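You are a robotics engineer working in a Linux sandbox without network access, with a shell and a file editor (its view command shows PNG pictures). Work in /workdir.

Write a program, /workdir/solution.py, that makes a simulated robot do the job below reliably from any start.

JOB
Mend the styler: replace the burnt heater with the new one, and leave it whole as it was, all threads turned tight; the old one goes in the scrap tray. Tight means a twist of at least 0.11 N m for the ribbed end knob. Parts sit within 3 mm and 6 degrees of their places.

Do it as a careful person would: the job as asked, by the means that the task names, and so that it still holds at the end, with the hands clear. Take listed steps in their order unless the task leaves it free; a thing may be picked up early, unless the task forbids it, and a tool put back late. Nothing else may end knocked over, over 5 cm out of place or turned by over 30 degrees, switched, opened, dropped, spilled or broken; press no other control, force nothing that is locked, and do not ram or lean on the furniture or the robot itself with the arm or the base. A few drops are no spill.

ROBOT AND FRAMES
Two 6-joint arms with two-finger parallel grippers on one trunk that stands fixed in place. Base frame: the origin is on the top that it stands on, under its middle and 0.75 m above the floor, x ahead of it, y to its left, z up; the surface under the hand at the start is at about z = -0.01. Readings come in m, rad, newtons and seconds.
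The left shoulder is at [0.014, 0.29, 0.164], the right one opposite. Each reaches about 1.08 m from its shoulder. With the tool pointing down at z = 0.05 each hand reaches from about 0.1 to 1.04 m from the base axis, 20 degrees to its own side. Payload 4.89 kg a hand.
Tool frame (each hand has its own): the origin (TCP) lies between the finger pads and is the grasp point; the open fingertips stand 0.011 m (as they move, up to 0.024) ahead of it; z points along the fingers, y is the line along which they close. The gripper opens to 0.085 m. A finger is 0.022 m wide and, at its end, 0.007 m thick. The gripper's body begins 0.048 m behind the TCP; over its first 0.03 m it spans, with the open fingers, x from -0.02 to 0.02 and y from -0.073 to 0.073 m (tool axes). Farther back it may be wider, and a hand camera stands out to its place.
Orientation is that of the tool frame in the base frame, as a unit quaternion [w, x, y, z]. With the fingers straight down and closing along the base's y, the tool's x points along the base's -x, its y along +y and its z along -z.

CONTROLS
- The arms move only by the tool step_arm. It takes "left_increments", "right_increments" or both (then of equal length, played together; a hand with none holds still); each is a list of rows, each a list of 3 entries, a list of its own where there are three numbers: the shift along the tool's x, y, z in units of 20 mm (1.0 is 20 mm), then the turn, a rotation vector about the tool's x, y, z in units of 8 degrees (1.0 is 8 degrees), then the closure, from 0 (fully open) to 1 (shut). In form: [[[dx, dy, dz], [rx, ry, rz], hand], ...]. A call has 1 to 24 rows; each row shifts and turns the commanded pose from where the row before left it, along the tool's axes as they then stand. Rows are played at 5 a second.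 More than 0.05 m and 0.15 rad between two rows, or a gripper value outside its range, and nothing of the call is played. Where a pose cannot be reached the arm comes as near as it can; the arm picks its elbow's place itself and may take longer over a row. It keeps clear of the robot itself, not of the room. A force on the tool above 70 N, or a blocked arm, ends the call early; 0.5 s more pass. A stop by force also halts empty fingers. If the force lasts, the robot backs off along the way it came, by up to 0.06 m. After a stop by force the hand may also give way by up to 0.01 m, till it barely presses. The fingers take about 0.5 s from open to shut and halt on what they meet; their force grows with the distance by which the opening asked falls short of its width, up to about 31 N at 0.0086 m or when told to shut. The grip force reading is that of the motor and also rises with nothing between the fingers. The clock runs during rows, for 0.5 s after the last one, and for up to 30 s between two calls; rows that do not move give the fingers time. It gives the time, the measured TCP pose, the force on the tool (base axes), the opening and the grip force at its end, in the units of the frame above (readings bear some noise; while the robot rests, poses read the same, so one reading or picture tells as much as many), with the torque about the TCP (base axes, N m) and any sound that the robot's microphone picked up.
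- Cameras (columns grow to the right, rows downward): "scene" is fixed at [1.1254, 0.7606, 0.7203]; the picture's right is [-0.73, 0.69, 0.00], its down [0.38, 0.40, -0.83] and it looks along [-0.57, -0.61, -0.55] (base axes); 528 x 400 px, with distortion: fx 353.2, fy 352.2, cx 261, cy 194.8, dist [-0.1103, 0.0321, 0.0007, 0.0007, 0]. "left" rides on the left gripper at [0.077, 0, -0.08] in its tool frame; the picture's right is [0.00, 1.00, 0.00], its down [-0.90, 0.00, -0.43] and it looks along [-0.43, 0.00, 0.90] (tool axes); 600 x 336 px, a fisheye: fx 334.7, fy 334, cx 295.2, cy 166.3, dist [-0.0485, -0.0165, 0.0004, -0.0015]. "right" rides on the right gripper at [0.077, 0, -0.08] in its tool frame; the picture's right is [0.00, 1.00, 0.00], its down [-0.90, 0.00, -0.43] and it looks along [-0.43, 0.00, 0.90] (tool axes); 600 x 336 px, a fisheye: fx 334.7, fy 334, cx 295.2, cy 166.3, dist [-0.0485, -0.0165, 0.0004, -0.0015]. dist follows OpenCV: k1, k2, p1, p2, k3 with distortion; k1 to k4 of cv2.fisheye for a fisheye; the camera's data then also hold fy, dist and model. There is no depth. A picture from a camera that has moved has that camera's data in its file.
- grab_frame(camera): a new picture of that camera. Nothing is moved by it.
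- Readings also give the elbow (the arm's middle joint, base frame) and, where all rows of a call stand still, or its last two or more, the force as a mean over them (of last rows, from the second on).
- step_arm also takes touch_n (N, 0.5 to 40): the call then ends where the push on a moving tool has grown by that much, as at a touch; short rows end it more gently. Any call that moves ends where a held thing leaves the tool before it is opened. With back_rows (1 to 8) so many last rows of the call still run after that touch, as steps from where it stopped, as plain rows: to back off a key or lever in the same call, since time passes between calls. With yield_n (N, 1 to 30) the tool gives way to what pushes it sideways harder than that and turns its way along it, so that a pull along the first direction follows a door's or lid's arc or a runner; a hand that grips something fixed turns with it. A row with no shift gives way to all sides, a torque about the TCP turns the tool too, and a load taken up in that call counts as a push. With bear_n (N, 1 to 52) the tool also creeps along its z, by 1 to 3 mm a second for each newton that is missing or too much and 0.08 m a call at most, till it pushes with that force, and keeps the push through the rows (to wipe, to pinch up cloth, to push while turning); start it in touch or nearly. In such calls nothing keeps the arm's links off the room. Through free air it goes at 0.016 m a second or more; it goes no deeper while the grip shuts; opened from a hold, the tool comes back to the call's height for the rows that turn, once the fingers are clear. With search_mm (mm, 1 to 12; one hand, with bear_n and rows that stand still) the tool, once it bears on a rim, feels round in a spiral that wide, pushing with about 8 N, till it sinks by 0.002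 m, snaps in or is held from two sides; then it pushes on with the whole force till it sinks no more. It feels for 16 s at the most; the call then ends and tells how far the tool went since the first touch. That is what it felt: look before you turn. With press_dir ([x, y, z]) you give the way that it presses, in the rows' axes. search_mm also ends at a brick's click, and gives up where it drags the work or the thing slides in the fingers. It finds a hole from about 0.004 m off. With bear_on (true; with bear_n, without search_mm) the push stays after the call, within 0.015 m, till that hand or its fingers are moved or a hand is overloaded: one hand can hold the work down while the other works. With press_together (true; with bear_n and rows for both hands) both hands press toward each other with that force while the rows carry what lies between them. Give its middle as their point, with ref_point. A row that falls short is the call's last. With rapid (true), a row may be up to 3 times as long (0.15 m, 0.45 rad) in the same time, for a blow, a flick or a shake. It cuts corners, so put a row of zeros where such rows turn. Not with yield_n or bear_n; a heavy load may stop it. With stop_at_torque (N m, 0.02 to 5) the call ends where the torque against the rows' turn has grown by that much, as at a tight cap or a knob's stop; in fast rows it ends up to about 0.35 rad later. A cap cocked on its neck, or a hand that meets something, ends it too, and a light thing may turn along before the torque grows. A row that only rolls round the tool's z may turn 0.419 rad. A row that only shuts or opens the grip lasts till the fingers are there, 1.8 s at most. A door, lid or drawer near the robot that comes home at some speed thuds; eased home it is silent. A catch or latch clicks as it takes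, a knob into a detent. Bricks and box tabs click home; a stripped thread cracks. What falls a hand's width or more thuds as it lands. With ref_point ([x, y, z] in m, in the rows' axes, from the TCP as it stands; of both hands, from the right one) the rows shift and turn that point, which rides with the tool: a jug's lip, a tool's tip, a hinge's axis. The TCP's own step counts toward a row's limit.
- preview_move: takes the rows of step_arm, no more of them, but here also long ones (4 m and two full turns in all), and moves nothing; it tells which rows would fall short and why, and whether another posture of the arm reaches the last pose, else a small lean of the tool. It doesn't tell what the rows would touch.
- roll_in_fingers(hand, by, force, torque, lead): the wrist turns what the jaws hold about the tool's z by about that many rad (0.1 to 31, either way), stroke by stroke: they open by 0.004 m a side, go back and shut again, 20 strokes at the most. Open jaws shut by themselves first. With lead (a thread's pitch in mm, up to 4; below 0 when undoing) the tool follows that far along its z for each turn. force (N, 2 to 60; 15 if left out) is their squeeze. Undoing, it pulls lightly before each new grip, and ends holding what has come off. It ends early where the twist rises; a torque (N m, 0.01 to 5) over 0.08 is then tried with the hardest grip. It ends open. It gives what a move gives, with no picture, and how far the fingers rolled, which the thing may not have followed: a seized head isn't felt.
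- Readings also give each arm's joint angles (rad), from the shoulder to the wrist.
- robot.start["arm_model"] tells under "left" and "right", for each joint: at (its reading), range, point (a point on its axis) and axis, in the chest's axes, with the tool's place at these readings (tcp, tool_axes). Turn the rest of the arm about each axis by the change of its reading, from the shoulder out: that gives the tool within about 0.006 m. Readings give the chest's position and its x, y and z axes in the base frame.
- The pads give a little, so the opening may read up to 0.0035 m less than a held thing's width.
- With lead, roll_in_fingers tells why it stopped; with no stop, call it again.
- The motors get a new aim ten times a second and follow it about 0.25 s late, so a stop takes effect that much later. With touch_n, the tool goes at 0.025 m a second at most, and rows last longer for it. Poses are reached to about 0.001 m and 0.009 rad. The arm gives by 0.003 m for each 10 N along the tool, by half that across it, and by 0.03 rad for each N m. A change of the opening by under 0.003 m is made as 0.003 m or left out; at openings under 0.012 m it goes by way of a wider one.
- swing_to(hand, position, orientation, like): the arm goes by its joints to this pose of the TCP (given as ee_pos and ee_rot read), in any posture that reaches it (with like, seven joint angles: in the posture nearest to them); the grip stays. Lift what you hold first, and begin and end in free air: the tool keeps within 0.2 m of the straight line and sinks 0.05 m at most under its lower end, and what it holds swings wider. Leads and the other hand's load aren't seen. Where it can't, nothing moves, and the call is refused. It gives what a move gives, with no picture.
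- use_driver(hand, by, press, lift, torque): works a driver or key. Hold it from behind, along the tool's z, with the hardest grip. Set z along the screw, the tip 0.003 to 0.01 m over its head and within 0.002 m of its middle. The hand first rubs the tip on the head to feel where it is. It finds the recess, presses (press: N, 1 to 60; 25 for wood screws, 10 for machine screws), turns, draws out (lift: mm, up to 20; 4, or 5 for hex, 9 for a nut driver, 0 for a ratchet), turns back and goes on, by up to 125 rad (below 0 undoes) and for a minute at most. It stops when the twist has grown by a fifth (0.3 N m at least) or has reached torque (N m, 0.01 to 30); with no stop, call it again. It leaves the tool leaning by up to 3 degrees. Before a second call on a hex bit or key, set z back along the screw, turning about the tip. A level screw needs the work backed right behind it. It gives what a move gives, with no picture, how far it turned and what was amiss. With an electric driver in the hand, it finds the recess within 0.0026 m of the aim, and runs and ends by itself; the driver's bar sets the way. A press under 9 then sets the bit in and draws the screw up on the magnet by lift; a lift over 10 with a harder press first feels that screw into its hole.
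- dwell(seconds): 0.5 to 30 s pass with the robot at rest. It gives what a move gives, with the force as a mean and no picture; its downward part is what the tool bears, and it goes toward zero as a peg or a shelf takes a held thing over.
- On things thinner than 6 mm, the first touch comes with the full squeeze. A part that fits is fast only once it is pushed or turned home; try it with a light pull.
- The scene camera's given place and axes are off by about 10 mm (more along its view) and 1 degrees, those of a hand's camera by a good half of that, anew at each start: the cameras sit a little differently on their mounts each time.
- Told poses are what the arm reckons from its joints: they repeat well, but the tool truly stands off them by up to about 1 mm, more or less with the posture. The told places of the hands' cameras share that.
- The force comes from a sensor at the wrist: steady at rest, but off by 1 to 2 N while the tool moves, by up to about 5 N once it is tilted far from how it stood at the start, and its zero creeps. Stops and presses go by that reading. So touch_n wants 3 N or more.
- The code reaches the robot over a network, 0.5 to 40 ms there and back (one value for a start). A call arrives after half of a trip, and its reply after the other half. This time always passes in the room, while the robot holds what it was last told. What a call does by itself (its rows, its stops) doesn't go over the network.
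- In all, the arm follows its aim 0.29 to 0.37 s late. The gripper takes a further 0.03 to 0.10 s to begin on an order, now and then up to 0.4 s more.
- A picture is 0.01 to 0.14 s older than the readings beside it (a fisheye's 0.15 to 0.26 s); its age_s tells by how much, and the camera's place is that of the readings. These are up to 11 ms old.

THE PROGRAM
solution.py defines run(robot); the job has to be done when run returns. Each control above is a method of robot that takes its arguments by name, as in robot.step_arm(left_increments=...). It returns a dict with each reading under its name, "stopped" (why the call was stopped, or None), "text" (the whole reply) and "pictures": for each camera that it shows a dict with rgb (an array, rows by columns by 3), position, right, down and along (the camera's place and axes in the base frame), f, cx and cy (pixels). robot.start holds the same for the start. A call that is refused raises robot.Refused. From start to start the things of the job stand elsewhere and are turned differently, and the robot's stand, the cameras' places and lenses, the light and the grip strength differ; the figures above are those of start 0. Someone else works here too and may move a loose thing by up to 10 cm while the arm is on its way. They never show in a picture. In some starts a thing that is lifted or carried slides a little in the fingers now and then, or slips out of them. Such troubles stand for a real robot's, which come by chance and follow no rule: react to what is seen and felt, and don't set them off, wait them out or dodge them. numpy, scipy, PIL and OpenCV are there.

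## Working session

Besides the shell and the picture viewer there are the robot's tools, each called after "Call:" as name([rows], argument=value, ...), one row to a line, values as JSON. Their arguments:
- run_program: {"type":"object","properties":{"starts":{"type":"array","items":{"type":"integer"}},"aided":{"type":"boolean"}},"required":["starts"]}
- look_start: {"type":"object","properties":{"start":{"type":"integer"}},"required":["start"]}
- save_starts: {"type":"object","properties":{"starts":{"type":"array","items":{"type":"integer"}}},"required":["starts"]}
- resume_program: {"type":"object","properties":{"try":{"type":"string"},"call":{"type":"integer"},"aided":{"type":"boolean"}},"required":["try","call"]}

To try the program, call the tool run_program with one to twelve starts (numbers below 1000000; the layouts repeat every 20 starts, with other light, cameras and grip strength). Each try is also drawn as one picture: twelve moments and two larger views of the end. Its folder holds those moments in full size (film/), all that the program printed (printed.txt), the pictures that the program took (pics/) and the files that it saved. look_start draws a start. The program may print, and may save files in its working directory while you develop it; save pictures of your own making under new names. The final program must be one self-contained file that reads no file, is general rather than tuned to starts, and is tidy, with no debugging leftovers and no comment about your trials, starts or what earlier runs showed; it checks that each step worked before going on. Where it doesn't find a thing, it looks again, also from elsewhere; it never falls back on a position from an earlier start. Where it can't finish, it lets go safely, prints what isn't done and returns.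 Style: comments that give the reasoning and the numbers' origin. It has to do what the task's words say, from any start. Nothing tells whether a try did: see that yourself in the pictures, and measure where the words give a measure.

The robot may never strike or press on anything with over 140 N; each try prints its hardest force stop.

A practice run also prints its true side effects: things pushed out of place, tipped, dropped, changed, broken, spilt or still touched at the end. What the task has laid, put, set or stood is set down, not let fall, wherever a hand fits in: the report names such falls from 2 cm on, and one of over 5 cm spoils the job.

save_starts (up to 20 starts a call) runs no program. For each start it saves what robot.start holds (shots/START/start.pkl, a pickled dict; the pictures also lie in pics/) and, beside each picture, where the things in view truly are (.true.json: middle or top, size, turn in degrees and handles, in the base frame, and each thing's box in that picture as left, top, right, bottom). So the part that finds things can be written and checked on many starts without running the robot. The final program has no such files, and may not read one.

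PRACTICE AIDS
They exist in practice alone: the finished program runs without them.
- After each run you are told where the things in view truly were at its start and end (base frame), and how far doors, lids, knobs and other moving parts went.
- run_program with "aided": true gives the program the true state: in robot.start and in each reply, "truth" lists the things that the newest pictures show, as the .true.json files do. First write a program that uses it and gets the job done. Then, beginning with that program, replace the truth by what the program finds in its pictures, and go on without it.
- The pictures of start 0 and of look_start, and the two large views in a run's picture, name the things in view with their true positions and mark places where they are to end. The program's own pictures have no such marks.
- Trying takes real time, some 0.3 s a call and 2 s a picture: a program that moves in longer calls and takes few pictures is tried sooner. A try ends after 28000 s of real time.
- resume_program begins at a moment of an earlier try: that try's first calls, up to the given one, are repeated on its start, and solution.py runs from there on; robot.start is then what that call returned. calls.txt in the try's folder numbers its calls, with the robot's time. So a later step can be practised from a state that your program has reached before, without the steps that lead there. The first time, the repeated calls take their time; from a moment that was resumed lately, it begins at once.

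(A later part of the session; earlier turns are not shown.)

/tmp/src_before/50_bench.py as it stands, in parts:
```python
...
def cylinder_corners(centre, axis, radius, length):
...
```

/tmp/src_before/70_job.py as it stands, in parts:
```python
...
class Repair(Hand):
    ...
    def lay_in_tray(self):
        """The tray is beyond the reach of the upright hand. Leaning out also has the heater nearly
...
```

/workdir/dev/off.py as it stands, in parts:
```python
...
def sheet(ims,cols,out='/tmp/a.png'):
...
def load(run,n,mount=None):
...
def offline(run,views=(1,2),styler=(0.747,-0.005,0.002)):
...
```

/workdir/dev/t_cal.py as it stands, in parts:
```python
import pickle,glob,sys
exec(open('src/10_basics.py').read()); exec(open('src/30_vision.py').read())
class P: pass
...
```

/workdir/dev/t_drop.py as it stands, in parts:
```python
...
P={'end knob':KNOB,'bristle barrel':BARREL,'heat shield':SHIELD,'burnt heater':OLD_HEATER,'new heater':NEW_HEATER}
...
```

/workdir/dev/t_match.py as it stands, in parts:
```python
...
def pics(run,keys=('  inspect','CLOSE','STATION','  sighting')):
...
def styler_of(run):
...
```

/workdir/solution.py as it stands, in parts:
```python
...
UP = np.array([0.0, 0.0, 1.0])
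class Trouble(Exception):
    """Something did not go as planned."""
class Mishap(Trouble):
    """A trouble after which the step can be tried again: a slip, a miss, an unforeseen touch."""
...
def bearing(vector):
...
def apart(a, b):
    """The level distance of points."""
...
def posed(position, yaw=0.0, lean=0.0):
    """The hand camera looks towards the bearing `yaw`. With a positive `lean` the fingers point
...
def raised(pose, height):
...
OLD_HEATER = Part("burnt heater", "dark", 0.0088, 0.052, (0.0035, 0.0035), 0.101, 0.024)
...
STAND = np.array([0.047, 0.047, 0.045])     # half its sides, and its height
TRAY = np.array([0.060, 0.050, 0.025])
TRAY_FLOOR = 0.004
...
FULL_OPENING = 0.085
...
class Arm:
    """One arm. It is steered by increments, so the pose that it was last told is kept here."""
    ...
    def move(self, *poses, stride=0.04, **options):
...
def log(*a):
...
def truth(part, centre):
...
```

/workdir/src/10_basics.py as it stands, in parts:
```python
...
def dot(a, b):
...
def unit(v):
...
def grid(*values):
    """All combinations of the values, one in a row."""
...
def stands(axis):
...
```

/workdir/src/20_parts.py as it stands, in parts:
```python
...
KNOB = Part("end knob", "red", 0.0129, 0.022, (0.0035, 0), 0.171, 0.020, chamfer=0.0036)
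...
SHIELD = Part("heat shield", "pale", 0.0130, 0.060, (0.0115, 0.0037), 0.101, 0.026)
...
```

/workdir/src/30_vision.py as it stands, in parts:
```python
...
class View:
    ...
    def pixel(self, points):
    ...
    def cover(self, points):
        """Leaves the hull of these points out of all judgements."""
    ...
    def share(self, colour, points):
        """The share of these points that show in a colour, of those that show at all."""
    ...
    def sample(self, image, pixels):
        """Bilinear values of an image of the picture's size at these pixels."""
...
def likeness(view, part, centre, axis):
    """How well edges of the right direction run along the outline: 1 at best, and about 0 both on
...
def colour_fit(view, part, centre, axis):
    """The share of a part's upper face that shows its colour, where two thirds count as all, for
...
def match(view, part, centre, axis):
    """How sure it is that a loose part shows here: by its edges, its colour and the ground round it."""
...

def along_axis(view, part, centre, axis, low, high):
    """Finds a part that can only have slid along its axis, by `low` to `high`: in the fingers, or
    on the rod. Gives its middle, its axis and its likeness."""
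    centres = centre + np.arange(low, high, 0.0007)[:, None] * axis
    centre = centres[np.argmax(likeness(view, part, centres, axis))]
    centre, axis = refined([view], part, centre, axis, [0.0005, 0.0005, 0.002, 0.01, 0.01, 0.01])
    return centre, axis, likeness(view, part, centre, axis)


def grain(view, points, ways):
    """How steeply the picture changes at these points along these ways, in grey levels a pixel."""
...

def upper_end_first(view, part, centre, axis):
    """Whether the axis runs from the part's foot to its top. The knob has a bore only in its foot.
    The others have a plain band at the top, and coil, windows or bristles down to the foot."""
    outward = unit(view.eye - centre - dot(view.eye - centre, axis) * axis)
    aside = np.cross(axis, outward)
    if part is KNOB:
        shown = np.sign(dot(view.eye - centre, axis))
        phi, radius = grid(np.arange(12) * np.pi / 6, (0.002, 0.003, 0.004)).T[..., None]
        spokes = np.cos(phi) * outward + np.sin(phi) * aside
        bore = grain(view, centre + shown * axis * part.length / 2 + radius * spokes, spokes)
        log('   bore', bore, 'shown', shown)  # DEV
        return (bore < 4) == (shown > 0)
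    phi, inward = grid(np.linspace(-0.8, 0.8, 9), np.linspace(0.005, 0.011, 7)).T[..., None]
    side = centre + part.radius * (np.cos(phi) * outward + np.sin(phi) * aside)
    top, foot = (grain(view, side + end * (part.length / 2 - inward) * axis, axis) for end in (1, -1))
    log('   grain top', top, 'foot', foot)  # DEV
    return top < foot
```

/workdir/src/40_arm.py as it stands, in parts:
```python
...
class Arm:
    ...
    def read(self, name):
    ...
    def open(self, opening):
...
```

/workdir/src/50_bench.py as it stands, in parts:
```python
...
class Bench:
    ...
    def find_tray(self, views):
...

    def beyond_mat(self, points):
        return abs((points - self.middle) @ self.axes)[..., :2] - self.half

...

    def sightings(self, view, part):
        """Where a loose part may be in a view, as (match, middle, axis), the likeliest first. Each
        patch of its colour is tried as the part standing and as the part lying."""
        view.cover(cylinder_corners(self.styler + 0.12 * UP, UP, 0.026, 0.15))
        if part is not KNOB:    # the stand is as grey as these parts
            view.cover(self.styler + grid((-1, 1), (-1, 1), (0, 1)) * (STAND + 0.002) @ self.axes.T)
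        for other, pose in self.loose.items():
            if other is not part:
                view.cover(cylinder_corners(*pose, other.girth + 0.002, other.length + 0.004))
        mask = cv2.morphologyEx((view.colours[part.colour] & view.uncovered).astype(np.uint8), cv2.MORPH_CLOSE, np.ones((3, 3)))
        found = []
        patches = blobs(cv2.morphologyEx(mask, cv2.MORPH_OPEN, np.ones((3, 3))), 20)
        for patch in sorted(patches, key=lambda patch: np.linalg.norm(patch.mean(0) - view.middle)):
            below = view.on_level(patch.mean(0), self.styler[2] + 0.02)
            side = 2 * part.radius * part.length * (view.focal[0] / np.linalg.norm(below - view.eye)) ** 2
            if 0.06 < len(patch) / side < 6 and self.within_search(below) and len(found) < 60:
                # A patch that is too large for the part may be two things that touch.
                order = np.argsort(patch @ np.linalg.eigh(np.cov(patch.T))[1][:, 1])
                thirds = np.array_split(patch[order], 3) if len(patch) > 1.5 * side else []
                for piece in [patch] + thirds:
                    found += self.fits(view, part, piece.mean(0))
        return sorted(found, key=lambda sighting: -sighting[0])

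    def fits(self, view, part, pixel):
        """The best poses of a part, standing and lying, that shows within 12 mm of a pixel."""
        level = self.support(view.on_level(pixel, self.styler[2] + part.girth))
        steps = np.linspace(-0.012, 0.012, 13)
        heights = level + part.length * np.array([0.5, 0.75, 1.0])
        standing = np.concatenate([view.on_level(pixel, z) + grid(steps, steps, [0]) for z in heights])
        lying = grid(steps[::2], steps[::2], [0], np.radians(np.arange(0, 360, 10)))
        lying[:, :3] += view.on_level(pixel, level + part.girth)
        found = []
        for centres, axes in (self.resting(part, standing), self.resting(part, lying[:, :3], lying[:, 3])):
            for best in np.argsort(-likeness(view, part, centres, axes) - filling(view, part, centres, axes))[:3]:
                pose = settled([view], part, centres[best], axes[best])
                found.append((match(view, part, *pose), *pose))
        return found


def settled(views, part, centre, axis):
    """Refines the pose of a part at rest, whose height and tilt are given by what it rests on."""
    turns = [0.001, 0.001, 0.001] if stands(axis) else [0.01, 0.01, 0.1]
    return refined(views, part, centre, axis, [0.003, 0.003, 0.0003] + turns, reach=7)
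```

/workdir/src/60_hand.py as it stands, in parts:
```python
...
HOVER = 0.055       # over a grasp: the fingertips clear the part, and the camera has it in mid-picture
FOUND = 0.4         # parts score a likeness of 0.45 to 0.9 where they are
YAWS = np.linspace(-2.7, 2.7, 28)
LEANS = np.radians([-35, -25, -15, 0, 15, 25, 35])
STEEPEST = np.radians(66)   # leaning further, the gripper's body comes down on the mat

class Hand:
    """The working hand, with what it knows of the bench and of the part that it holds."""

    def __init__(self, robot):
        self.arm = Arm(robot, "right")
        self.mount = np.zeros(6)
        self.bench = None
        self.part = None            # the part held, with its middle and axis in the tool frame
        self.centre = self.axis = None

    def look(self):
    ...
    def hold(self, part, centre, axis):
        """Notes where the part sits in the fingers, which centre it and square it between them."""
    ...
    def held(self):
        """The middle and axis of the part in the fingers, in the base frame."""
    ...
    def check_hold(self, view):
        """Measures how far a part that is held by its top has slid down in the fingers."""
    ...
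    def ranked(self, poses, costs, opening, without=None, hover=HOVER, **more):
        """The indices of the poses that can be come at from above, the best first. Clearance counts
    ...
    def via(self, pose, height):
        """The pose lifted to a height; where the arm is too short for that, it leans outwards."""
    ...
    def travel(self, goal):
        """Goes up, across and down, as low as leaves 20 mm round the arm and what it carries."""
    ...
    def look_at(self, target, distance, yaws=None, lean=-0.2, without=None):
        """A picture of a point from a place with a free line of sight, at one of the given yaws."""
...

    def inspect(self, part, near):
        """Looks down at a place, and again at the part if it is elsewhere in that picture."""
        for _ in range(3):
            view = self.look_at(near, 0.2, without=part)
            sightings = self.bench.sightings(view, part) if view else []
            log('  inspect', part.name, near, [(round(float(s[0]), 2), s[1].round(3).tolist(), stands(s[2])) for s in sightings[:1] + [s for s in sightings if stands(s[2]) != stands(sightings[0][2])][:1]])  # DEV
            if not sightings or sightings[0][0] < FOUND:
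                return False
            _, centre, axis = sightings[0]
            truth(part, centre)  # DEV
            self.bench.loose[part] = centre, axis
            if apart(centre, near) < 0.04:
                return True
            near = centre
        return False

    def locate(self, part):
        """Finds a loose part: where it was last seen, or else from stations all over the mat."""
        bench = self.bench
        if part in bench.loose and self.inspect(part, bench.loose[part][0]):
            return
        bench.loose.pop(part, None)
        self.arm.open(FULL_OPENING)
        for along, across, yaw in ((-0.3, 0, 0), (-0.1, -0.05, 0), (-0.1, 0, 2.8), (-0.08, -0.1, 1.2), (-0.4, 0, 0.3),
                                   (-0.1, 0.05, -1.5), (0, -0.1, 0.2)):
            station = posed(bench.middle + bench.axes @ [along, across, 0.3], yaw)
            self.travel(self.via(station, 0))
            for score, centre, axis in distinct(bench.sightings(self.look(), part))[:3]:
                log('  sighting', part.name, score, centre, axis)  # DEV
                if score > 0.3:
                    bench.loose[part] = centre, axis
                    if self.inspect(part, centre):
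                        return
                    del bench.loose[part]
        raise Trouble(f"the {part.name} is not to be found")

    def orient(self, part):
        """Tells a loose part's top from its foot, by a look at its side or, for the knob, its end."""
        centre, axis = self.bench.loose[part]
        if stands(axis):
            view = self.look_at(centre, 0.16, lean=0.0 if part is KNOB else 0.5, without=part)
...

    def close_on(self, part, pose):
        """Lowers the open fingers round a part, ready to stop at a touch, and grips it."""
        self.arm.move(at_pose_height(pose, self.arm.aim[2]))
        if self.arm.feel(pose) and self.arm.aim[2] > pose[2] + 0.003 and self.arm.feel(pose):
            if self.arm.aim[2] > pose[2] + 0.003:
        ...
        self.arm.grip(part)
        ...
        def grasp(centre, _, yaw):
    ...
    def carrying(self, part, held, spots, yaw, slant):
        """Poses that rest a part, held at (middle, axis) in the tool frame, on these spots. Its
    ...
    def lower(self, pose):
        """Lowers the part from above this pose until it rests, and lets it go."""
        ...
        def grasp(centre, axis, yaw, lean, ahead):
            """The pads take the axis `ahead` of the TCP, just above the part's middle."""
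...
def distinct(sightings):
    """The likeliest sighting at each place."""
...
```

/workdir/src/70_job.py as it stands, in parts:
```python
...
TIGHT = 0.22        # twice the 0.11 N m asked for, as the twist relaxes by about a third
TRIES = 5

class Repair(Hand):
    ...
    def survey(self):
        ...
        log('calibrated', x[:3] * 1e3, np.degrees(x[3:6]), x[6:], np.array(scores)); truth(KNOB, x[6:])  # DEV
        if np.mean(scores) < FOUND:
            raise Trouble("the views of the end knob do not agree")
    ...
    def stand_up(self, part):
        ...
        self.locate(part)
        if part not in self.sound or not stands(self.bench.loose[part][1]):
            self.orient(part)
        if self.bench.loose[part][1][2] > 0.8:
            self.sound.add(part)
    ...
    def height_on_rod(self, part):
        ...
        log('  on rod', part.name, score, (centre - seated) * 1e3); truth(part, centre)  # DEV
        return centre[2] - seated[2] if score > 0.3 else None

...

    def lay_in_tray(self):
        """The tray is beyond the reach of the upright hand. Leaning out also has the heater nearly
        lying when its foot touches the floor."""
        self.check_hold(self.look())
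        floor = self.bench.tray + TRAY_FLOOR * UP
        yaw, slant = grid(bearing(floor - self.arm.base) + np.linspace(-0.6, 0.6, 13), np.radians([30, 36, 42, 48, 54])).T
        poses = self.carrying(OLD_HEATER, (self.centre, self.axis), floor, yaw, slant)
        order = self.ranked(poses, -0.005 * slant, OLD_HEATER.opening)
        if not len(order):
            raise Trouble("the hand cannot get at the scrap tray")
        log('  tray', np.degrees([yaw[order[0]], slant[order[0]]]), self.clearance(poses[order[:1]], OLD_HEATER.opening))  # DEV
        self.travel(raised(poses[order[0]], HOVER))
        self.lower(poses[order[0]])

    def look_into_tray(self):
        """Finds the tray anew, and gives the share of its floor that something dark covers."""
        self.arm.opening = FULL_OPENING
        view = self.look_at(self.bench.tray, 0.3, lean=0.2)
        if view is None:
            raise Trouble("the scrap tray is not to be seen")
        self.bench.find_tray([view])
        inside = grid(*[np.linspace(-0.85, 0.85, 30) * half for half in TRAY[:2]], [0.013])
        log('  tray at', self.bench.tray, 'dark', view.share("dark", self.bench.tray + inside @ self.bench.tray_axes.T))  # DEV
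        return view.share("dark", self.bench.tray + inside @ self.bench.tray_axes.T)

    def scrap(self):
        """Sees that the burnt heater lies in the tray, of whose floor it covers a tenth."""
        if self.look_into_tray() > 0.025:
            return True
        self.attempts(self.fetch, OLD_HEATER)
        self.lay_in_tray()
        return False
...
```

```bash
cd /workdir; cat > /tmp/d.py <<'E'
exec(open('/workdir/dev/t_match.py').read().split("if __name__=='__main__':\n    runs")[0])
rows=pickle.load(open('/tmp/rows.pkl','rb'))
def endgrain(v,part,centre,axis,radii):
    outward = unit(v.eye - centre - dot(v.eye - centre, axis) * axis); aside=np.cross(axis,outward)
    phi, radius = grid(np.arange(18) * np.pi / 9, radii).T[..., None]
    spokes = np.cos(phi) * outward + np.sin(phi) * aside
    pts=centre + axis * part.length / 2 + radius * spokes
    xx,xy,yy=v.sample(v.tensor,v.pixel(pts)).T
    return np.sqrt(np.mean(xx+yy)), np.median(np.sqrt(xx+yy))
for r in rows:
    if r['shown'] and r['run'][:3]=='012' and r['kind']=='CLOSE':
        H=offline(r['run'],styler=styler_of(r['run'])); B=H.bench; v=load(r['run'],r['n']); part=P[r['name']]
        st=abs(r['tilt']-90)>45
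        S=[s for s in B.fits(v,part,v.pixel(r['c'])) if stands(s[2])==st]; s,c,a=max(S,key=lambda s:s[0])
        cs=float(unit(v.eye-c)@a)
        if cs<0: a=-a; cs=-cs
        if part in (KNOB,SHIELD):
            if cs>0.45: print(r['name'],r['run'][-1],r['n'],r['tilt'],f'c{cs:.2f}',np.round(endgrain(v,part,c,a,(0.002,0.003,0.004) if part is KNOB else (0.0065,0.0075,0.0085)),1),[round(float(likeness(v,part,*settled([v],part,c,a*k))),2) for k in (1,-1)])
        elif cs<0.7:
            outward = unit(v.eye - c - dot(v.eye - c, a) * a); aside=np.cross(a,outward)
            phi, inward = grid(np.linspace(-0.8, 0.8, 9), np.linspace(0.1, 0.22, 7)).T[..., None]
            side = c + part.radius * (np.cos(phi) * outward + np.sin(phi) * aside)
            print('     ',r['name'],r['run'][-1],r['n'],r['tilt'],f'c{cs:.2f}',a.round(1),[round(float(grain(v, side + end * (0.5 - inward)*part.length * a, a)),1) for end in (1, -1)])
E
python3 /tmp/d.py | sort
```

```text
      bristle barrel 0 32 90 c0.21 [ 0.8 -0.7 -0. ] [6.2, 17.5]
      bristle barrel 0 33 90 c0.15 [ 0.8 -0.7  0. ] [4.9, 14.1]
      bristle barrel 0 35 90 c0.57 [ 0.8 -0.6 -0. ] [5.7, 18.6]
      bristle barrel 1 38 0 c0.54 [ 0. -0.  1.] [4.0, 11.0]
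      bristle barrel 1 39 0 c0.62 [ 0. -0.  1.] [5.2, 14.1]
      bristle barrel 2 32 90 c0.01 [-0.8 -0.6 -0. ] [6.4, 15.1]
      bristle barrel 2 33 90 c0.43 [-0.8 -0.6  0. ] [5.3, 12.6]
      bristle barrel 2 34 90 c0.12 [0.8 0.6 0. ] [12.7, 5.2]
      bristle barrel 2 35 90 c0.08 [0.8 0.6 0. ] [13.0, 5.8]
      bristle barrel 4 34 0 c0.59 [-0. -0.  1.] [2.9, 7.7]
      bristle barrel 4 35 0 c0.66 [ 0. -0.  1.] [4.2, 10.3]
      bristle barrel 7 32 90 c0.22 [ 0.8 -0.6 -0. ] [21.4, 11.5]
      bristle barrel 7 33 90 c0.12 [ 0.8 -0.6  0. ] [21.6, 6.7]
      bristle barrel 7 35 90 c0.59 [ 0.8 -0.6 -0. ] [13.4, 12.7]
      bristle barrel 8 35 0 c0.58 [-0. -0.  1.] [3.0, 11.5]
      bristle barrel 8 36 0 c0.66 [0. 0. 1.] [5.0, 10.1]
      burnt heater 0 40 90 c0.21 [ 0.9 -0.4  0. ] [2.0, 10.2]
      burnt heater 0 41 90 c0.01 [ 0.9 -0.4  0. ] [1.6, 15.6]
      burnt heater 0 42 90 c0.65 [-0.9  0.4  0. ] [10.3, 4.1]
      burnt heater 0 43 90 c0.69 [ 0.9 -0.4 -0. ] [1.8, 6.3]
      burnt heater 1 45 0 c0.54 [-0.  0.  1.] [1.9, 4.9]
      burnt heater 1 46 0 c0.62 [ 0. -0.  1.] [0.9, 3.7]
      burnt heater 2 40 90 c0.07 [-0.6 -0.8 -0. ] [0.7, 7.6]
      burnt heater 2 41 90 c0.45 [-0.6 -0.8  0. ] [0.8, 8.0]
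      burnt heater 2 42 90 c0.19 [ 0.7  0.7 -0. ] [7.3, 3.3]
      burnt heater 2 43 90 c0.09 [-0.6 -0.8  0. ] [0.4, 10.6]
      burnt heater 4 41 0 c0.59 [-0.  0.  1.] [1.5, 2.7]
      burnt heater 4 42 0 c0.66 [ 0. -0.  1.] [1.1, 1.9]
      burnt heater 7 40 90 c0.16 [ 1.  -0.1 -0. ] [1.3, 8.6]
      burnt heater 7 41 90 c0.13 [-1.   0.1  0. ] [15.7, 1.0]
      burnt heater 7 42 90 c0.50 [-1.   0.1  0. ] [8.9, 2.5]
      burnt heater 7 43 90 c0.59 [ 1.  -0.1  0. ] [0.8, 6.1]
      burnt heater 8 41 90 c0.19 [ 1.  -0.1  0. ] [2.4, 10.6]
      burnt heater 8 42 90 c0.13 [-1.   0.1  0. ] [15.5, 1.8]
      burnt heater 8 43 90 c0.41 [-1.   0.1 -0. ] [10.8, 3.1]
end knob 1 32 0 c0.96 [1.3 1.3] [0.75, 0.66]
end knob 1 33 0 c0.88 [1.3 1.2] [0.76, 0.65]
end knob 1 35 0 c0.62 [5.3 5.5] [0.86, 0.65]
end knob 2 29 0 c0.96 [0.8 0.8] [0.82, 0.65]
end knob 2 30 0 c0.88 [0.9 0.9] [0.78, 0.66]
end knob 2 31 0 c0.64 [6.9 7. ] [0.82, 0.65]
end knob 4 28 180 c0.97 [18.2 19.2] [0.66, 0.87]
end knob 4 29 180 c0.84 [17.2 15.6] [0.69, 0.86]
end knob 4 30 180 c0.58 [15. 14.] [0.7, 0.87]
end knob 4 31 180 c0.61 [15.5 14.3] [0.73, 0.87]
end knob 7 30 89 c0.75 [6.9 6.7] [0.69, 0.8]
end knob 7 31 89 c0.59 [0.8 0.8] [0.64, 0.55]
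end knob 8 31 90 c0.79 [7.7 7.4] [0.62, 0.75]
end knob 8 32 90 c0.66 [2.3 2.3] [0.59, 0.45]
heat shield 0 37 90 c0.53 [4.5 2.5] [0.5, 0.48]
heat shield 0 38 90 c0.65 [2.8 2.7] [0.57, 0.58]
heat shield 1 42 90 c0.55 [3.4 2.3] [0.52, 0.59]
heat shield 4 37 90 c0.46 [18.4 11.3] [0.4, 0.56]
heat shield 7 36 0 c0.97 [1.5 1.2] [0.68, 0.76]
heat shield 7 37 0 c0.91 [5.7 5.7] [0.66, 0.66]
heat shield 7 38 0 c0.60 [5.9 1.6] [0.81, 0.85]
heat shield 7 39 0 c0.68 [3.3 1.3] [0.81, 0.78]
heat shield 8 39 90 c0.63 [2.6 2.5] [0.53, 0.51]
heat shield 8 40 90 c0.74 [13.1  8. ] [0.49, 0.62]
```

```bash
cd /workdir; python3 - <<'E'
p='src/50_bench.py'; s=open(p).read()
a=s.index("def settled"); st=s[a:].rstrip()+"\n\n\n"; s=s[:a]
s=s.replace('''                found.append((match(view, part, *pose), *pose))
''','''                # From above, a lying knob also passes fairly well for a standing one, but not the other way.
                found.append((match(view, part, *pose) * (0.85 if part is KNOB and stands(pose[1]) else 1), *pose))
''')
s=s.replace('''        view.cover(cylinder_corners(self.styler + 0.12 * UP, UP, 0.026, 0.15))
        if part is not KNOB:    # the stand is as grey as these parts
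            view.cover(self.styler + grid((-1, 1), (-1, 1), (0, 1)) * (STAND + 0.002) @ self.axes.T)
        for other, pose in self.loose.items():
            if other is not part:
                view.cover(cylinder_corners(*pose, other.girth + 0.002, other.length + 0.004))
''','''        self.cover_all_but(view, part)
''')
s=s.replace('''    def sightings(''','''    def cover_all_but(self, view, part):
        """Leaves out of a view the known things that could be taken for this part."""
        view.cover(cylinder_corners(self.styler + 0.12 * UP, UP, 0.026, 0.15))
        if part is not KNOB:
            view.cover(self.styler + grid((-1, 1), (-1, 1), (0, 1)) * (STAND + 0.002) @ self.axes.T)
        for other, pose in self.loose.items():
            if other is not part:
                view.cover(cylinder_corners(*pose, other.girth + 0.002, other.length + 0.004))

    def sightings(''')
open(p,'w').write(s)

p='src/30_vision.py'; s=open(p).read()
s=s.replace("def along_axis(",st+"def along_axis(")
s=s.replace('''on the rod. Gives its middle, its axis and its likeness."""''','''on the rod. Gives its middle, its axis, and how well edges and colour agree with that."""''')
s=s.replace("    return centre, axis, likeness(view, part, centre, axis)\n","    return centre, axis, likeness(view, part, centre, axis) * colour_fit(view, part, centre, axis)\n")
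a=s.index("def upper_end_first")
s=s[:a]+'''def runs_to_top(view, part, centre, axis):
    """Whether the axis runs from the part's foot to its top. The view has to show an end of the
    knob or the shield, and the side of the other parts."""
    outward = unit(view.eye - centre - dot(view.eye - centre, axis) * axis)
    aside = np.cross(axis, outward)
    if part is KNOB:        # the chamfer at its top and the bore in its foot are part of its outline
        forward, backward = (likeness(view, part, *settled([view], part, centre, way)) for way in (axis, -axis))
        log('   forward', forward, 'backward', backward)  # DEV
        return forward > backward
    if part is SHIELD:      # its cap mirrors the ground when it lies, its inner wall when it stands
        shown = np.sign(dot(view.eye - centre, axis))
        phi = np.arange(24)[:, None] * np.pi / 12
        face = centre + shown * part.length / 2 * axis + 0.6 * part.radius * (np.cos(phi) * outward + np.sin(phi) * aside)
        log('   face', view.share("ground", face), 'shown', shown)  # DEV
        return ((view.share("ground", face) > 0.5) != stands(axis)) == (shown[0] > 0)
    # The coil and the bristles leave a plain band at the top.
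    phi, height = grid(np.linspace(-0.8, 0.8, 9), np.linspace(0.28, 0.4, 7)).T[..., None]
    side = centre + part.radius * (np.cos(phi) * outward + np.sin(phi) * aside)
    top, foot = (grain(view, side + end * height * part.length * axis, axis) for end in (1, -1))
    log('   grain top', top, 'foot', foot)  # DEV
    return top < foot


'''
open(p,'w').write(s)

p='src/60_hand.py'; s=open(p).read()
s=s.replace("FOUND = 0.4         # parts score a likeness of 0.45 to 0.9 where they are\n","""FOUND = 0.33        # from close by a part matches by 0.4 to 0.9, and other things by less than this
GLIMPSED = 0.22     # the same from afar, half hidden, or where nothing else could be
""")
s=s.replace("LEANS = np.radians([-35, -25, -15, 0, 15, 25, 35])","LEANS = np.radians([-45, -35, -25, -15, 0, 15, 25, 35])")
a=s.index("    def inspect"); b=s.index("    def close_on")
s=s[:a]+'''    def inspect(self, part, near):
        """Looks down at a place, and again at the part if it is elsewhere in that picture."""
        for _ in range(3):
            view = self.look_at(near, 0.2, without=part)
            sightings = self.bench.sightings(view, part) if view else []
            log('  inspect', part.name, near, [(round(float(s[0]), 2), s[1].round(3).tolist(), stands(s[2])) for s in sightings[:1] + [s for s in sightings if stands(s[2]) != stands(sightings[0][2])][:1]])  # DEV
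            for score, centre, axis in sightings:
                if score > FOUND and apart(centre, near) < 0.04:
                    truth(part, centre)  # DEV
                    self.bench.loose[part] = centre, axis
                    return True
            if not sightings or sightings[0][0] < GLIMPSED:
                break
            near = sightings[0][1]
        return False

    def locate(self, part):
        """Finds a loose part: where it was last seen, or else from stations all over the mat."""
        bench = self.bench
        if part in bench.loose and self.inspect(part, bench.loose[part][0]):
            return
        bench.loose.pop(part, None)
        self.arm.open(FULL_OPENING)
        for along, across, yaw in STATIONS:
            self.travel(self.via(posed(bench.middle + bench.axes @ [along, across, 0.3], yaw), 0))
            for score, centre, axis in distinct(bench.sightings(self.look(), part))[:3]:
                log('  sighting', part.name, score, centre, axis)  # DEV
                if score > GLIMPSED and self.inspect(part, centre):
                    return
        raise Trouble(f"the {part.name} is not to be found")

    def orient(self, part):
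        """Tells a loose part's top from its foot, by a slanting look at its end or its side."""
        centre, axis = self.bench.loose[part]
        by_end = part in (KNOB, SHIELD)
        if stands(axis):
            view = self.look_at(centre, 0.16, lean=0.2 if by_end else 0.5, without=part)
        else:
            yaws = bearing(axis) + (0 if by_end else np.pi / 2) + grid((0, np.pi), (-0.4, 0, 0.4)).sum(1)
            view = self.look_at(centre, 0.16, yaws, 0.4 if by_end else -0.1, without=part)
        found = view and self.refind(view, part)
        if not found:
            raise Mishap(f"the {part.name} is not to be seen from the side")
        self.bench.loose[part] = centre, axis if runs_to_top(view, part, *found) else -axis
        log('  orient', part.name, self.bench.loose[part]); truth(part, centre)  # DEV

    def refind(self, view, part):
        """The middle and axis of a loose part in a new view, if it still is about as it was."""
        centre, axis = self.bench.loose[part]
        poses = [settled([view], part, centre, axis)]
        poses += [(c, a * np.sign(a @ axis)) for _, c, a in self.bench.fits(view, part, view.pixel(centre)) if abs(a @ axis) > 0.9]
        scores = [likeness(view, part, *pose) * colour_fit(view, part, *pose) for pose in poses]
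        log('  refind', part.name, scores[0], max(scores), poses[np.argmax(scores)]); truth(part, poses[np.argmax(scores)][0])  # DEV
        return poses[np.argmax(scores)] if max(scores) > GLIMPSED else None

    def pick(self, part, grasp):
        """Takes a loose part. `grasp(middle, axis)` gives the pose for that; it is worked out anew
        after a last look from right above, since the part may have been moved meanwhile."""
        self.arm.opening = part.opening
        self.travel(raised(grasp(*self.bench.loose[part]), HOVER))
        found = self.refind(self.look(), part)
        if not found:
            raise Mishap(f"the {part.name} is no longer there")
        self.close_on(part, grasp(*found))
        self.hold(part, *found)
        self.arm.move(raised(self.arm.aim, 0.04), stride=0.015)

'''+s[b:]
s=s.replace('''

class Hand:''','''# Where the hand looks for a lost part: along and across the mat from its middle, and the yaw.
STATIONS = ((-0.3, 0, 0), (-0.1, -0.05, 0), (-0.1, 0, 2.8), (-0.08, -0.1, 1.2), (-0.4, 0, 0.3), (-0.1, 0.05, -1.5), (0, -0.1, 0.2))


class Hand:''')
open(p,'w').write(s)

p='src/70_job.py'; s=open(p).read()
s=s.replace("TRIES = 5","TRIES = 8")
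s=s.replace("if np.mean(scores) < FOUND:","if np.mean(scores) < 0.4:")
s=s.replace("if score > 0.3 else None","if score > GLIMPSED else None")
s=s.replace('''        if part not in self.sound or not stands(self.bench.loose[part][1]):
            self.orient(part)
''','''        known = part in self.sound and stands(self.bench.loose[part][1])
        if not known and part is not OLD_HEATER:    # for scrap, either end will do
            self.orient(part)
''')
a=s.index("    def lay_in_tray"); b=s.index("    def scrap")
s=s[:a]+'''    def lay_in_tray(self):
        """The tray is beyond the reach of the upright hand. Leaning out also has the heater nearly
        lying when its foot touches the floor."""
        for _ in range(3):
            self.check_hold(self.look())
            floor = self.bench.tray + TRAY_FLOOR * UP
            yaw, slant = grid(bearing(floor - self.arm.base) + np.linspace(-0.6, 0.6, 13), np.radians([30, 36, 42, 48, 54])).T
            poses = self.carrying(OLD_HEATER, (self.centre, self.axis), floor, yaw, slant)
            order = self.ranked(poses, -0.005 * slant, OLD_HEATER.opening)
            if not len(order):
                break
            self.travel(raised(poses[order[0]], HOVER))
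            view = self.look()
            view.cover(cylinder_corners(*self.held(), OLD_HEATER.radius + 0.004, OLD_HEATER.length + 0.024))
            log('  tray', np.degrees([yaw[order[0]], slant[order[0]]]), view.share("yellow", self.bench.tray_floor()))  # DEV
            if view.share("yellow", self.bench.tray_floor()) > 0.9:
                self.lower(poses[order[0]])
                return
            self.look_into_tray()
        raise Trouble("the hand cannot get at the scrap tray")

    def look_into_tray(self):
        """Finds the tray anew, and gives the share of its floor that something dark covers."""
        view = self.look_at(self.bench.tray, 0.3, lean=0.2)
        if view is None:
            raise Trouble("the scrap tray is not to be seen")
        self.bench.find_tray([view])
        log('  tray at', self.bench.tray, 'dark', view.share("dark", self.bench.tray_floor()))  # DEV
        return view.share("dark", self.bench.tray_floor())

'''+s[b:]
s=s.replace('''        if self.look_into_tray() > 0.025:''','''        self.arm.opening = FULL_OPENING
        if self.look_into_tray() > 0.025:''')
open(p,'w').write(s)
p='src/50_bench.py'; s=open(p).read()
s=s.replace('''    def beyond_mat(''','''    def tray_floor(self):
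        """Points all over the inside of the tray, as high as the axis of a heater that lies there."""
        steps = [np.linspace(-0.85, 0.85, 30) * half for half in TRAY[:2]]
        return self.tray + grid(*steps, [TRAY_FLOOR + OLD_HEATER.radius]) @ self.tray_axes.T

    def beyond_mat(''')
open(p,'w').write(s)
E
cat > dev/inject.py <<'E'
# test harness: now and then the fingers open in mid-carry, as a stand-in for a slip
import os
_J = {'n': 0, 'hand': None}
_init = Repair.__init__
def _init2(self, robot):
    _init(self, robot); _J['hand'] = self
    _J['rng'] = np.random.default_rng(int(abs(robot.start['right_ee_pos'][0]) * 1e4) + int(np.sum(robot.start['pictures']['scene']['rgb'][::50, ::50])) + SEED)
    _J['parts'] = list(_J['rng'].choice(WHICH, COUNT, replace=False))
Repair.__init__ = _init2
_play = Arm.play
def _play2(self, rows, goal, **options):
    h = _J['hand']
    if h and h.part and self is h.arm and self.held_width and not options and len(rows) > 5 and h.part.name in _J['parts'] and _J['rng'].random() < RATE:
        _J['parts'].remove(h.part.name)
        k = int(_J['rng'].integers(1, len(rows) - 2)); k = min(k, 20)
        shut, wide = 1 - self.opening / 0.085, max(0, 1 - (float(self.read('width')) + 0.008) / 0.085)
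        R = [[(a / 0.02).tolist(), (b / np.radians(8)).tolist(), shut if i < k else wide] for i, (a, b) in enumerate(rows[:k + 2])]
        self.robot.step_arm(right_increments=R + [[[0, 0, 0], [0, 0, 0], wide]])
        self.reply = self.robot.step_arm(right_increments=[[[0, 0, 0], [0, 0, 0], shut]])
        self.aim = self.pose(); log('INJECT', h.part.name, self.aim, self.read('width')); print('drop', h.part.name[:6], self.aim[:3].round(2))
        if self.read('width') < self.held_width - 0.004: raise Mishap('slip')
        return _play(self, [(np.zeros(3), np.zeros(3))], self.aim) or self.move(goal)
    return _play(self, rows, goal, **options)
Arm.play = _play2
E
cat > /tmp/cfg.py <<'E'
SEED=1; RATE=0.55; COUNT=2; WHICH=['end knob','bristle barrel','heat shield','burnt heater','new heater']
E
dev/build.sh dev /tmp/cfg.py dev/inject.py; python3 -m pyflakes solution.py 2>/dev/null | head; python3 -c "
import pickle; s=pickle.load(open('shots/0/start.pkl','rb')); print(s['pictures'].keys())"
```

```text
1408 solution.py
dict_keys(['scene', 'right', 'left'])
```

Call:
run_program(starts=[0,1,3,5,7,8,9,10,11,17,18,19], aided=true)

```text
start 0: the program ran to its end; ended at 500 s after 323 calls; force stops 0; side effects: none; picture: runs/014_start0/film.png
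truly, at the start (base frame, m): new heater middle [0.646, -0.012, 0.028], turned -33.0 degrees; heat shield middle [0.747, -0.005, 0.133], turned 180.0 degrees; bristle barrel middle [0.747, -0.005, 0.138], turned 180.0 degrees; ribbed end knob middle [0.747, -0.005, 0.184], turned 180.0 degrees; scrap tray top [0.972, 0.0, 0.006], turned 180.0 degrees; styler leaflet middle [0.726, -0.331, 0.123], turned 178.0 degrees; styler handle middle [0.747, -0.005, 0.096], turned 180.0 degrees
truly, at the end (base frame, m): new heater middle [0.747, -0.006, 0.129], turned 0.0 degrees; bristle barrel middle [0.747, -0.006, 0.138], turned 179.0 degrees; ribbed end knob middle [0.747, -0.005, 0.184], turned -30.0 degrees; burnt heater middle [0.963, -0.015, 0.015], turned 124.0 degrees; scrap tray top [0.972, 0.0, 0.006], turned 180.0 degrees; styler handle middle [0.747, -0.005, 0.096], turned 179.0 degrees; green work board middle [0.747, -0.06, 0.019], turned 180.0 degrees; styler leaflet middle [0.726, -0.331, 0.123], turned 178.0 degrees
drop end kn [ 0.65 -0.05  0.27]
Trying again: slip.
drop burnt  [ 0.75 -0.01  0.23]
Trying again: slip.
The styler is mended.

start 1: the program ran to its end; ended at 494 s after 326 calls; force stops 0; side effects: none; picture: runs/014_start1/film.png
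truly, at the start (base frame, m): new heater middle [0.604, 0.116, -0.001], turned 180.0 degrees; heat shield middle [0.747, -0.005, 0.133], turned 180.0 degrees; bristle barrel middle [0.747, -0.005, 0.138], turned 180.0 degrees; ribbed end knob middle [0.747, -0.005, 0.184], turned 180.0 degrees; scrap tray top [0.972, 0.0, 0.006], turned 180.0 degrees; styler leaflet middle [0.663, -0.355, 0.123], turned -176.0 degrees; styler handle middle [0.747, -0.005, 0.096], turned 180.0 degrees
truly, at the end (base frame, m): new heater middle [0.747, -0.005, 0.129], turned 31.0 degrees; bristle barrel middle [0.747, -0.005, 0.138], turned -178.0 degrees; ribbed end knob middle [0.747, -0.005, 0.184], turned 96.0 degrees; burnt heater middle [0.957, -0.007, 0.015], turned -67.0 degrees; scrap tray top [0.972, 0.0, 0.006], turned 180.0 degrees; styler handle middle [0.747, -0.005, 0.096], turned 177.0 degrees; green work board middle [0.747, -0.06, 0.019], turned 180.0 degrees; styler leaflet middle [0.663, -0.355, 0.123], turned -176.0 degrees
drop bristl [ 0.75 -0.01  0.25]
Trying again: slip.
drop heat s [0.68 0.01 0.3 ]
Trying again: slip.
The styler is mended.

start 3: the program ran to its end; ended at 285 s after 185 calls; force stops 0; side effects: none; picture: runs/014_start3/film.png
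truly, at the start (base frame, m): new heater middle [0.717, -0.082, 0.028], turned 129.0 degrees; bristle barrel middle [0.747, -0.005, 0.138], turned -180.0 degrees; ribbed end knob middle [0.747, -0.005, 0.184], turned -180.0 degrees; scrap tray top [0.972, 0.0, 0.006], turned -180.0 degrees; styler handle middle [0.747, -0.005, 0.096], turned -180.0 degrees
truly, at the end (base frame, m): new heater middle [0.717, -0.082, 0.028], turned 129.0 degrees; heat shield middle [0.748, -0.005, 0.133], turned -175.0 degrees; bristle barrel middle [0.737, -0.011, 0.185], turned -175.0 degrees; ribbed end knob middle [0.616, 0.049, 0.013], turned -68.0 degrees; scrap tray top [0.972, 0.0, 0.006], turned -180.0 degrees; styler handle middle [0.747, -0.005, 0.096], turned -177.0 degrees; green work board middle [0.747, -0.06, 0.019], turned -180.0 degrees; styler leaflet middle [0.701, -0.362, 0.123], turned -175.0 degrees
drop end kn [ 0.75 -0.    0.24]
Trying again: slip.
drop bristl [ 0.69 -0.03  0.34]
Trying again: slip.
Giving up: the bristle barrel is not to be found. Not done: take the bristle barrel off; take the heat shield off; take the burnt heater off; lay the burnt heater in the scrap tray; put the new heater on; put the heat shield on; put the bristle barrel on; screw the end knob tight.

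start 5: the program ran to its end; ended at 249 s after 165 calls; force stops 0; side effects: hb burnt was dropped, not set down; picture: runs/014_start5/film.png
truly, at the start (base frame, m): new heater middle [0.736, 0.076, 0.028], turned -78.0 degrees; bristle barrel middle [0.747, -0.005, 0.138], turned -180.0 degrees; ribbed end knob middle [0.747, -0.005, 0.184], turned -180.0 degrees; scrap tray top [0.972, 0.0, 0.006], turned -180.0 degrees
truly, at the end (base frame, m): new heater middle [0.736, 0.076, 0.028], turned -78.0 degrees; heat shield middle [0.608, 0.055, 0.032], turned -165.0 degrees; bristle barrel middle [0.738, -0.149, 0.037], turned -176.0 degrees; ribbed end knob middle [0.62, -0.07, 0.013], turned 120.0 degrees; burnt heater middle [0.846, -0.021, 0.011], turned 108.0 degrees; scrap tray top [0.972, 0.0, 0.006], turned 180.0 degrees; styler handle middle [0.747, -0.005, 0.096], turned -177.0 degrees; green work board middle [0.747, -0.06, 0.019], turned 180.0 degrees
drop heat s [0.62 0.05 0.23]
Trying again: slip.
drop burnt  [ 0.84 -0.    0.3 ]
Trying again: slip.
Giving up: the hand cannot get at the burnt heater. Not done: lay the burnt heater in the scrap tray; put the new heater on; put the heat shield on; put the bristle barrel on; screw the end knob tight.

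start 7: the program ran to its end; ended at 458 s after 304 calls; force stops 0; side effects: none; picture: runs/014_start7/film.png
truly, at the start (base frame, m): new heater middle [0.559, -0.072, 0.028], turned -178.0 degrees; bristle barrel middle [0.747, -0.005, 0.138], turned 180.0 degrees; ribbed end knob middle [0.747, -0.005, 0.184], turned 180.0 degrees; scrap tray top [0.972, 0.0, 0.006], turned 180.0 degrees; styler leaflet middle [0.716, -0.369, 0.123], turned -176.0 degrees; styler handle middle [0.747, -0.005, 0.096], turned 180.0 degrees
truly, at the end (base frame, m): new heater middle [0.747, -0.005, 0.129], turned 178.0 degrees; bristle barrel middle [0.747, -0.004, 0.138], turned -173.0 degrees; ribbed end knob middle [0.747, -0.005, 0.184], turned 86.0 degrees; burnt heater middle [0.955, -0.011, 0.015], turned -61.0 degrees; scrap tray top [0.972, 0.0, 0.006], turned 180.0 degrees; styler handle middle [0.747, -0.005, 0.096], turned 179.0 degrees; green work board middle [0.747, -0.06, 0.019], turned 180.0 degrees; styler leaflet middle [0.716, -0.369, 0.123], turned -176.0 degrees
drop end kn [0.6  0.05 0.16]
Trying again: slip.
drop bristl [ 0.68 -0.13  0.21]
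Trying again: slip.
The styler is mended.

start 8: the program ran to its end; ended at 464 s after 307 calls; force stops 0; side effects: none; picture: runs/014_start8/film.png
truly, at the start (base frame, m): new heater middle [0.547, 0.007, 0.028], turned 2.0 degrees; bristle barrel middle [0.747, -0.005, 0.138], turned 180.0 degrees; ribbed end knob middle [0.747, -0.005, 0.184], turned 180.0 degrees; scrap tray top [0.972, 0.0, 0.006], turned 180.0 degrees; styler leaflet middle [0.697, -0.369, 0.123], turned -173.0 degrees
truly, at the end (base frame, m): new heater middle [0.747, -0.006, 0.129], turned -7.0 degrees; bristle barrel middle [0.747, -0.006, 0.138], turned 179.0 degrees; ribbed end knob middle [0.747, -0.005, 0.184], turned 91.0 degrees; burnt heater middle [0.957, -0.007, 0.015], turned -63.0 degrees; scrap tray top [0.972, 0.0, 0.006], turned 180.0 degrees; styler handle middle [0.747, -0.005, 0.096], turned 179.0 degrees; green work board middle [0.747, -0.06, 0.019], turned 180.0 degrees; styler leaflet middle [0.697, -0.369, 0.123], turned -173.0 degrees
drop new he [0.55 0.01 0.24]
Trying again: slip.
The styler is mended.

start 9: the program ran to its end; ended at 455 s after 291 calls; force stops 0; side effects: none; picture: runs/014_start9/film.png
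truly, at the start (base frame, m): new heater middle [0.646, -0.07, 0.028], turned -99.0 degrees; bristle barrel middle [0.747, -0.005, 0.138], turned -180.0 degrees; ribbed end knob middle [0.747, -0.005, 0.184], turned -180.0 degrees; scrap tray top [0.972, 0.0, 0.006], turned -180.0 degrees
truly, at the end (base frame, m): new heater middle [0.747, -0.005, 0.129], turned -104.0 degrees; bristle barrel middle [0.747, -0.005, 0.138], turned -180.0 degrees; ribbed end knob middle [0.747, -0.005, 0.184], turned 99.0 degrees; burnt heater middle [0.96, -0.006, 0.015], turned -65.0 degrees; scrap tray top [0.972, 0.0, 0.006], turned 180.0 degrees; styler handle middle [0.747, -0.005, 0.096], turned 179.0 degrees; green work board middle [0.747, -0.06, 0.019], turned 180.0 degrees
drop bristl [ 0.75 -0.    0.25]
Trying again: slip.
The styler is mended.

start 10: the program ran to its end; ended at 442 s after 293 calls; force stops 0; side effects: none; picture: runs/014_start10/film.png
truly, at the start (base frame, m): new heater middle [0.622, -0.054, 0.028], turned 153.0 degrees; bristle barrel middle [0.747, -0.005, 0.138], turned -180.0 degrees; ribbed end knob middle [0.747, -0.005, 0.184], turned -180.0 degrees; scrap tray top [0.972, 0.0, 0.006], turned -180.0 degrees; styler handle middle [0.747, -0.005, 0.096], turned -180.0 degrees; styler leaflet middle [0.804, -0.338, 0.123], turned -180.0 degrees
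truly, at the end (base frame, m): new heater middle [0.747, -0.005, 0.129], turned 149.0 degrees; bristle barrel middle [0.747, -0.006, 0.138], turned 180.0 degrees; ribbed end knob middle [0.747, -0.005, 0.184], turned 99.0 degrees; burnt heater middle [0.958, -0.001, 0.015], turned -66.0 degrees; scrap tray top [0.972, 0.0, 0.006], turned -180.0 degrees; styler handle middle [0.747, -0.005, 0.096], turned 179.0 degrees; green work board middle [0.747, -0.06, 0.019], turned 180.0 degrees
drop burnt  [ 0.75 -0.01  0.24]
Trying again: slip.
The styler is mended.

start 11: the program ran to its end; ended at 483 s after 325 calls; force stops 0; side effects: none; picture: runs/014_start11/film.png
truly, at the start (base frame, m): new heater middle [0.639, 0.018, 0.028], turned 52.0 degrees; bristle barrel middle [0.747, -0.005, 0.138], turned 180.0 degrees; ribbed end knob middle [0.747, -0.005, 0.184], turned 180.0 degrees; scrap tray top [0.972, 0.0, 0.006], turned 180.0 degrees; styler leaflet middle [0.769, -0.37, 0.123], turned 175.0 degrees; styler handle middle [0.747, -0.005, 0.096], turned 180.0 degrees
truly, at the end (base frame, m): new heater middle [0.747, -0.005, 0.129], turned 27.0 degrees; bristle barrel middle [0.746, -0.005, 0.138], turned 179.0 degrees; ribbed end knob middle [0.747, -0.005, 0.184], turned 93.0 degrees; burnt heater middle [0.958, -0.008, 0.015], turned -61.0 degrees; scrap tray top [0.972, 0.0, 0.006], turned 180.0 degrees; styler handle middle [0.747, -0.005, 0.096], turned 179.0 degrees; green work board middle [0.747, -0.06, 0.019], turned 180.0 degrees
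drop bristl [ 0.75 -0.    0.28]
Trying again: slip.
drop burnt  [ 0.75 -0.    0.25]
Trying again: slip.
The styler is mended.

start 17: the program ran to its end; ended at 485 s after 317 calls; force stops 0; side effects: none; picture: runs/014_start17/film.png
truly, at the start (base frame, m): new heater middle [0.631, -0.083, 0.028], turned 174.0 degrees; bristle barrel middle [0.747, -0.005, 0.138], turned 180.0 degrees; ribbed end knob middle [0.747, -0.005, 0.184], turned 180.0 degrees; scrap tray top [0.972, 0.0, 0.006], turned 180.0 degrees; styler handle middle [0.747, -0.005, 0.096], turned 180.0 degrees
truly, at the end (base frame, m): new heater middle [0.747, -0.005, 0.129], turned -168.0 degrees; bristle barrel middle [0.747, -0.005, 0.138], turned 178.0 degrees; ribbed end knob middle [0.747, -0.005, 0.184], turned 97.0 degrees; burnt heater middle [0.956, -0.01, 0.015], turned -61.0 degrees; scrap tray top [0.972, 0.0, 0.006], turned 180.0 degrees; styler handle middle [0.747, -0.005, 0.096], turned 179.0 degrees; green work board middle [0.747, -0.06, 0.019], turned 180.0 degrees
drop heat s [ 0.75 -0.01  0.26]
Trying again: slip.
drop new he [ 0.63 -0.08  0.24]
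Trying again: slip.
The styler is mended.

start 18: the program ran to its end; ended at 310 s after 212 calls; force stops 0; side effects: none; picture: runs/014_start18/film.png
truly, at the start (base frame, m): new heater middle [0.538, -0.049, 0.028], turned 141.0 degrees; bristle barrel middle [0.747, -0.005, 0.138], turned 180.0 degrees; ribbed end knob middle [0.747, -0.005, 0.184], turned 180.0 degrees; scrap tray top [0.972, 0.0, 0.006], turned 180.0 degrees; styler handle middle [0.747, -0.005, 0.096], turned 180.0 degrees
truly, at the end (base frame, m): new heater middle [0.747, -0.005, 0.129], turned 142.0 degrees; heat shield middle [0.747, -0.005, 0.133], turned -176.0 degrees; bristle barrel middle [0.648, -0.192, 0.024], turned 114.0 degrees; ribbed end knob middle [0.62, 0.052, 0.013], turned 120.0 degrees; burnt heater middle [0.955, -0.011, 0.015], turned -62.0 degrees; scrap tray top [0.972, 0.0, 0.006], turned 180.0 degrees; styler handle middle [0.747, -0.005, 0.096], turned -177.0 degrees; green work board middle [0.747, -0.06, 0.019], turned 180.0 degrees
drop bristl [ 0.68 -0.13  0.21]
Trying again: slip.
drop burnt  [ 0.75 -0.01  0.2 ]
Trying again: slip.
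Giving up: the hand cannot get at the bristle barrel. Not done: put the bristle barrel on; screw the end knob tight.

start 19: the program ran to its end; ended at 517 s after 340 calls; force stops 0; side effects: none; picture: runs/014_start19/film.png
truly, at the start (base frame, m): new heater middle [0.632, 0.081, 0.028], turned 3.0 degrees; bristle barrel middle [0.747, -0.005, 0.138], turned 180.0 degrees; ribbed end knob middle [0.747, -0.005, 0.184], turned 180.0 degrees; scrap tray top [0.972, 0.0, 0.006], turned 180.0 degrees; styler leaflet middle [0.637, -0.325, 0.123], turned 179.0 degrees
truly, at the end (base frame, m): new heater middle [0.747, -0.005, 0.129], turned -1.0 degrees; bristle barrel middle [0.747, -0.005, 0.138], turned 180.0 degrees; ribbed end knob middle [0.747, -0.005, 0.184], turned 89.0 degrees; burnt heater middle [0.959, -0.011, 0.015], turned 119.0 degrees; scrap tray top [0.972, 0.0, 0.006], turned 180.0 degrees; styler handle middle [0.747, -0.005, 0.096], turned 179.0 degrees; styler leaflet middle [0.637, -0.325, 0.123], turned 179.0 degrees; green work board middle [0.747, -0.06, 0.019], turned 180.0 degrees
drop end kn [ 0.75 -0.    0.24]
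Trying again: slip.
drop burnt  [ 0.75 -0.    0.2 ]
Trying again: slip.
The styler is mended.
```

```bash
cd /workdir; cat > /tmp/v1.py <<'E'
exec(open('/workdir/dev/t_match.py').read().split("if __name__=='__main__':\n    runs")[0])
ims=[]
def last(run,key,k=-1): return [n for n,l in pics(run,(key,))][k]
for run,n in (('014_start3',last('014_start3','  on rod')),('014_start3',last('014_start3','  on rod')+2),('014_start5',last('014_start5','  inspect')),('014_start18',last('014_start18','  inspect'))):
    v=load(run,n); im=v.raw.copy(); cv2.putText(im,f'{run} {n}',(3,12),0,0.42,(255,255,0),1); ims.append(im)
    print([ (t['name'],t['centre'],t['tilt']) for t in v.truth.values() if t['name'] in ('bristle barrel','burnt heater')])
sheet(ims,2)
E
python3 /tmp/v1.py; grep -h "turn_over\|forward\|face \|grain\|MISHAP" runs/014_start*/log.txt | grep -v "MISHAP slip" | cut -c1-120 | grep -v "grain top [01]\." | head -60
```

```text
[('bristle barrel', [0.737, -0.011, 0.185], 22)]
[('bristle barrel', [0.737, -0.011, 0.185], 22)]
[('bristle barrel', [0.738, -0.149, 0.037], 0), ('burnt heater', [0.846, -0.021, 0.011], 90)]
[('bristle barrel', [0.648, -0.192, 0.024], 90)]
   forward 0.7522 backward 0.6242
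  turn_over end knob [150.2581  25.    ] 0.0205 to 0.0 -64.8066
   forward 0.758 backward 0.6825
   grain top 2.3401 foot 19.3752
  turn_over new heater [-90.1227  25.    ] 0.0185 to 0.0 -64.9966
   grain top 2.2583 foot 13.6489
   grain top 2.7687 foot 17.9861
   grain top 13.0572 foot 5.2243
   grain top 2.3644 foot 14.201
   grain top 2.1483 foot 11.7653
   grain top 3.2974 foot 11.6942
   forward 0.7786 backward 0.6663
   grain top 2.0407 foot 7.0031
   grain top 2.0089 foot 11.3254
   grain top 2.7038 foot 10.194
```

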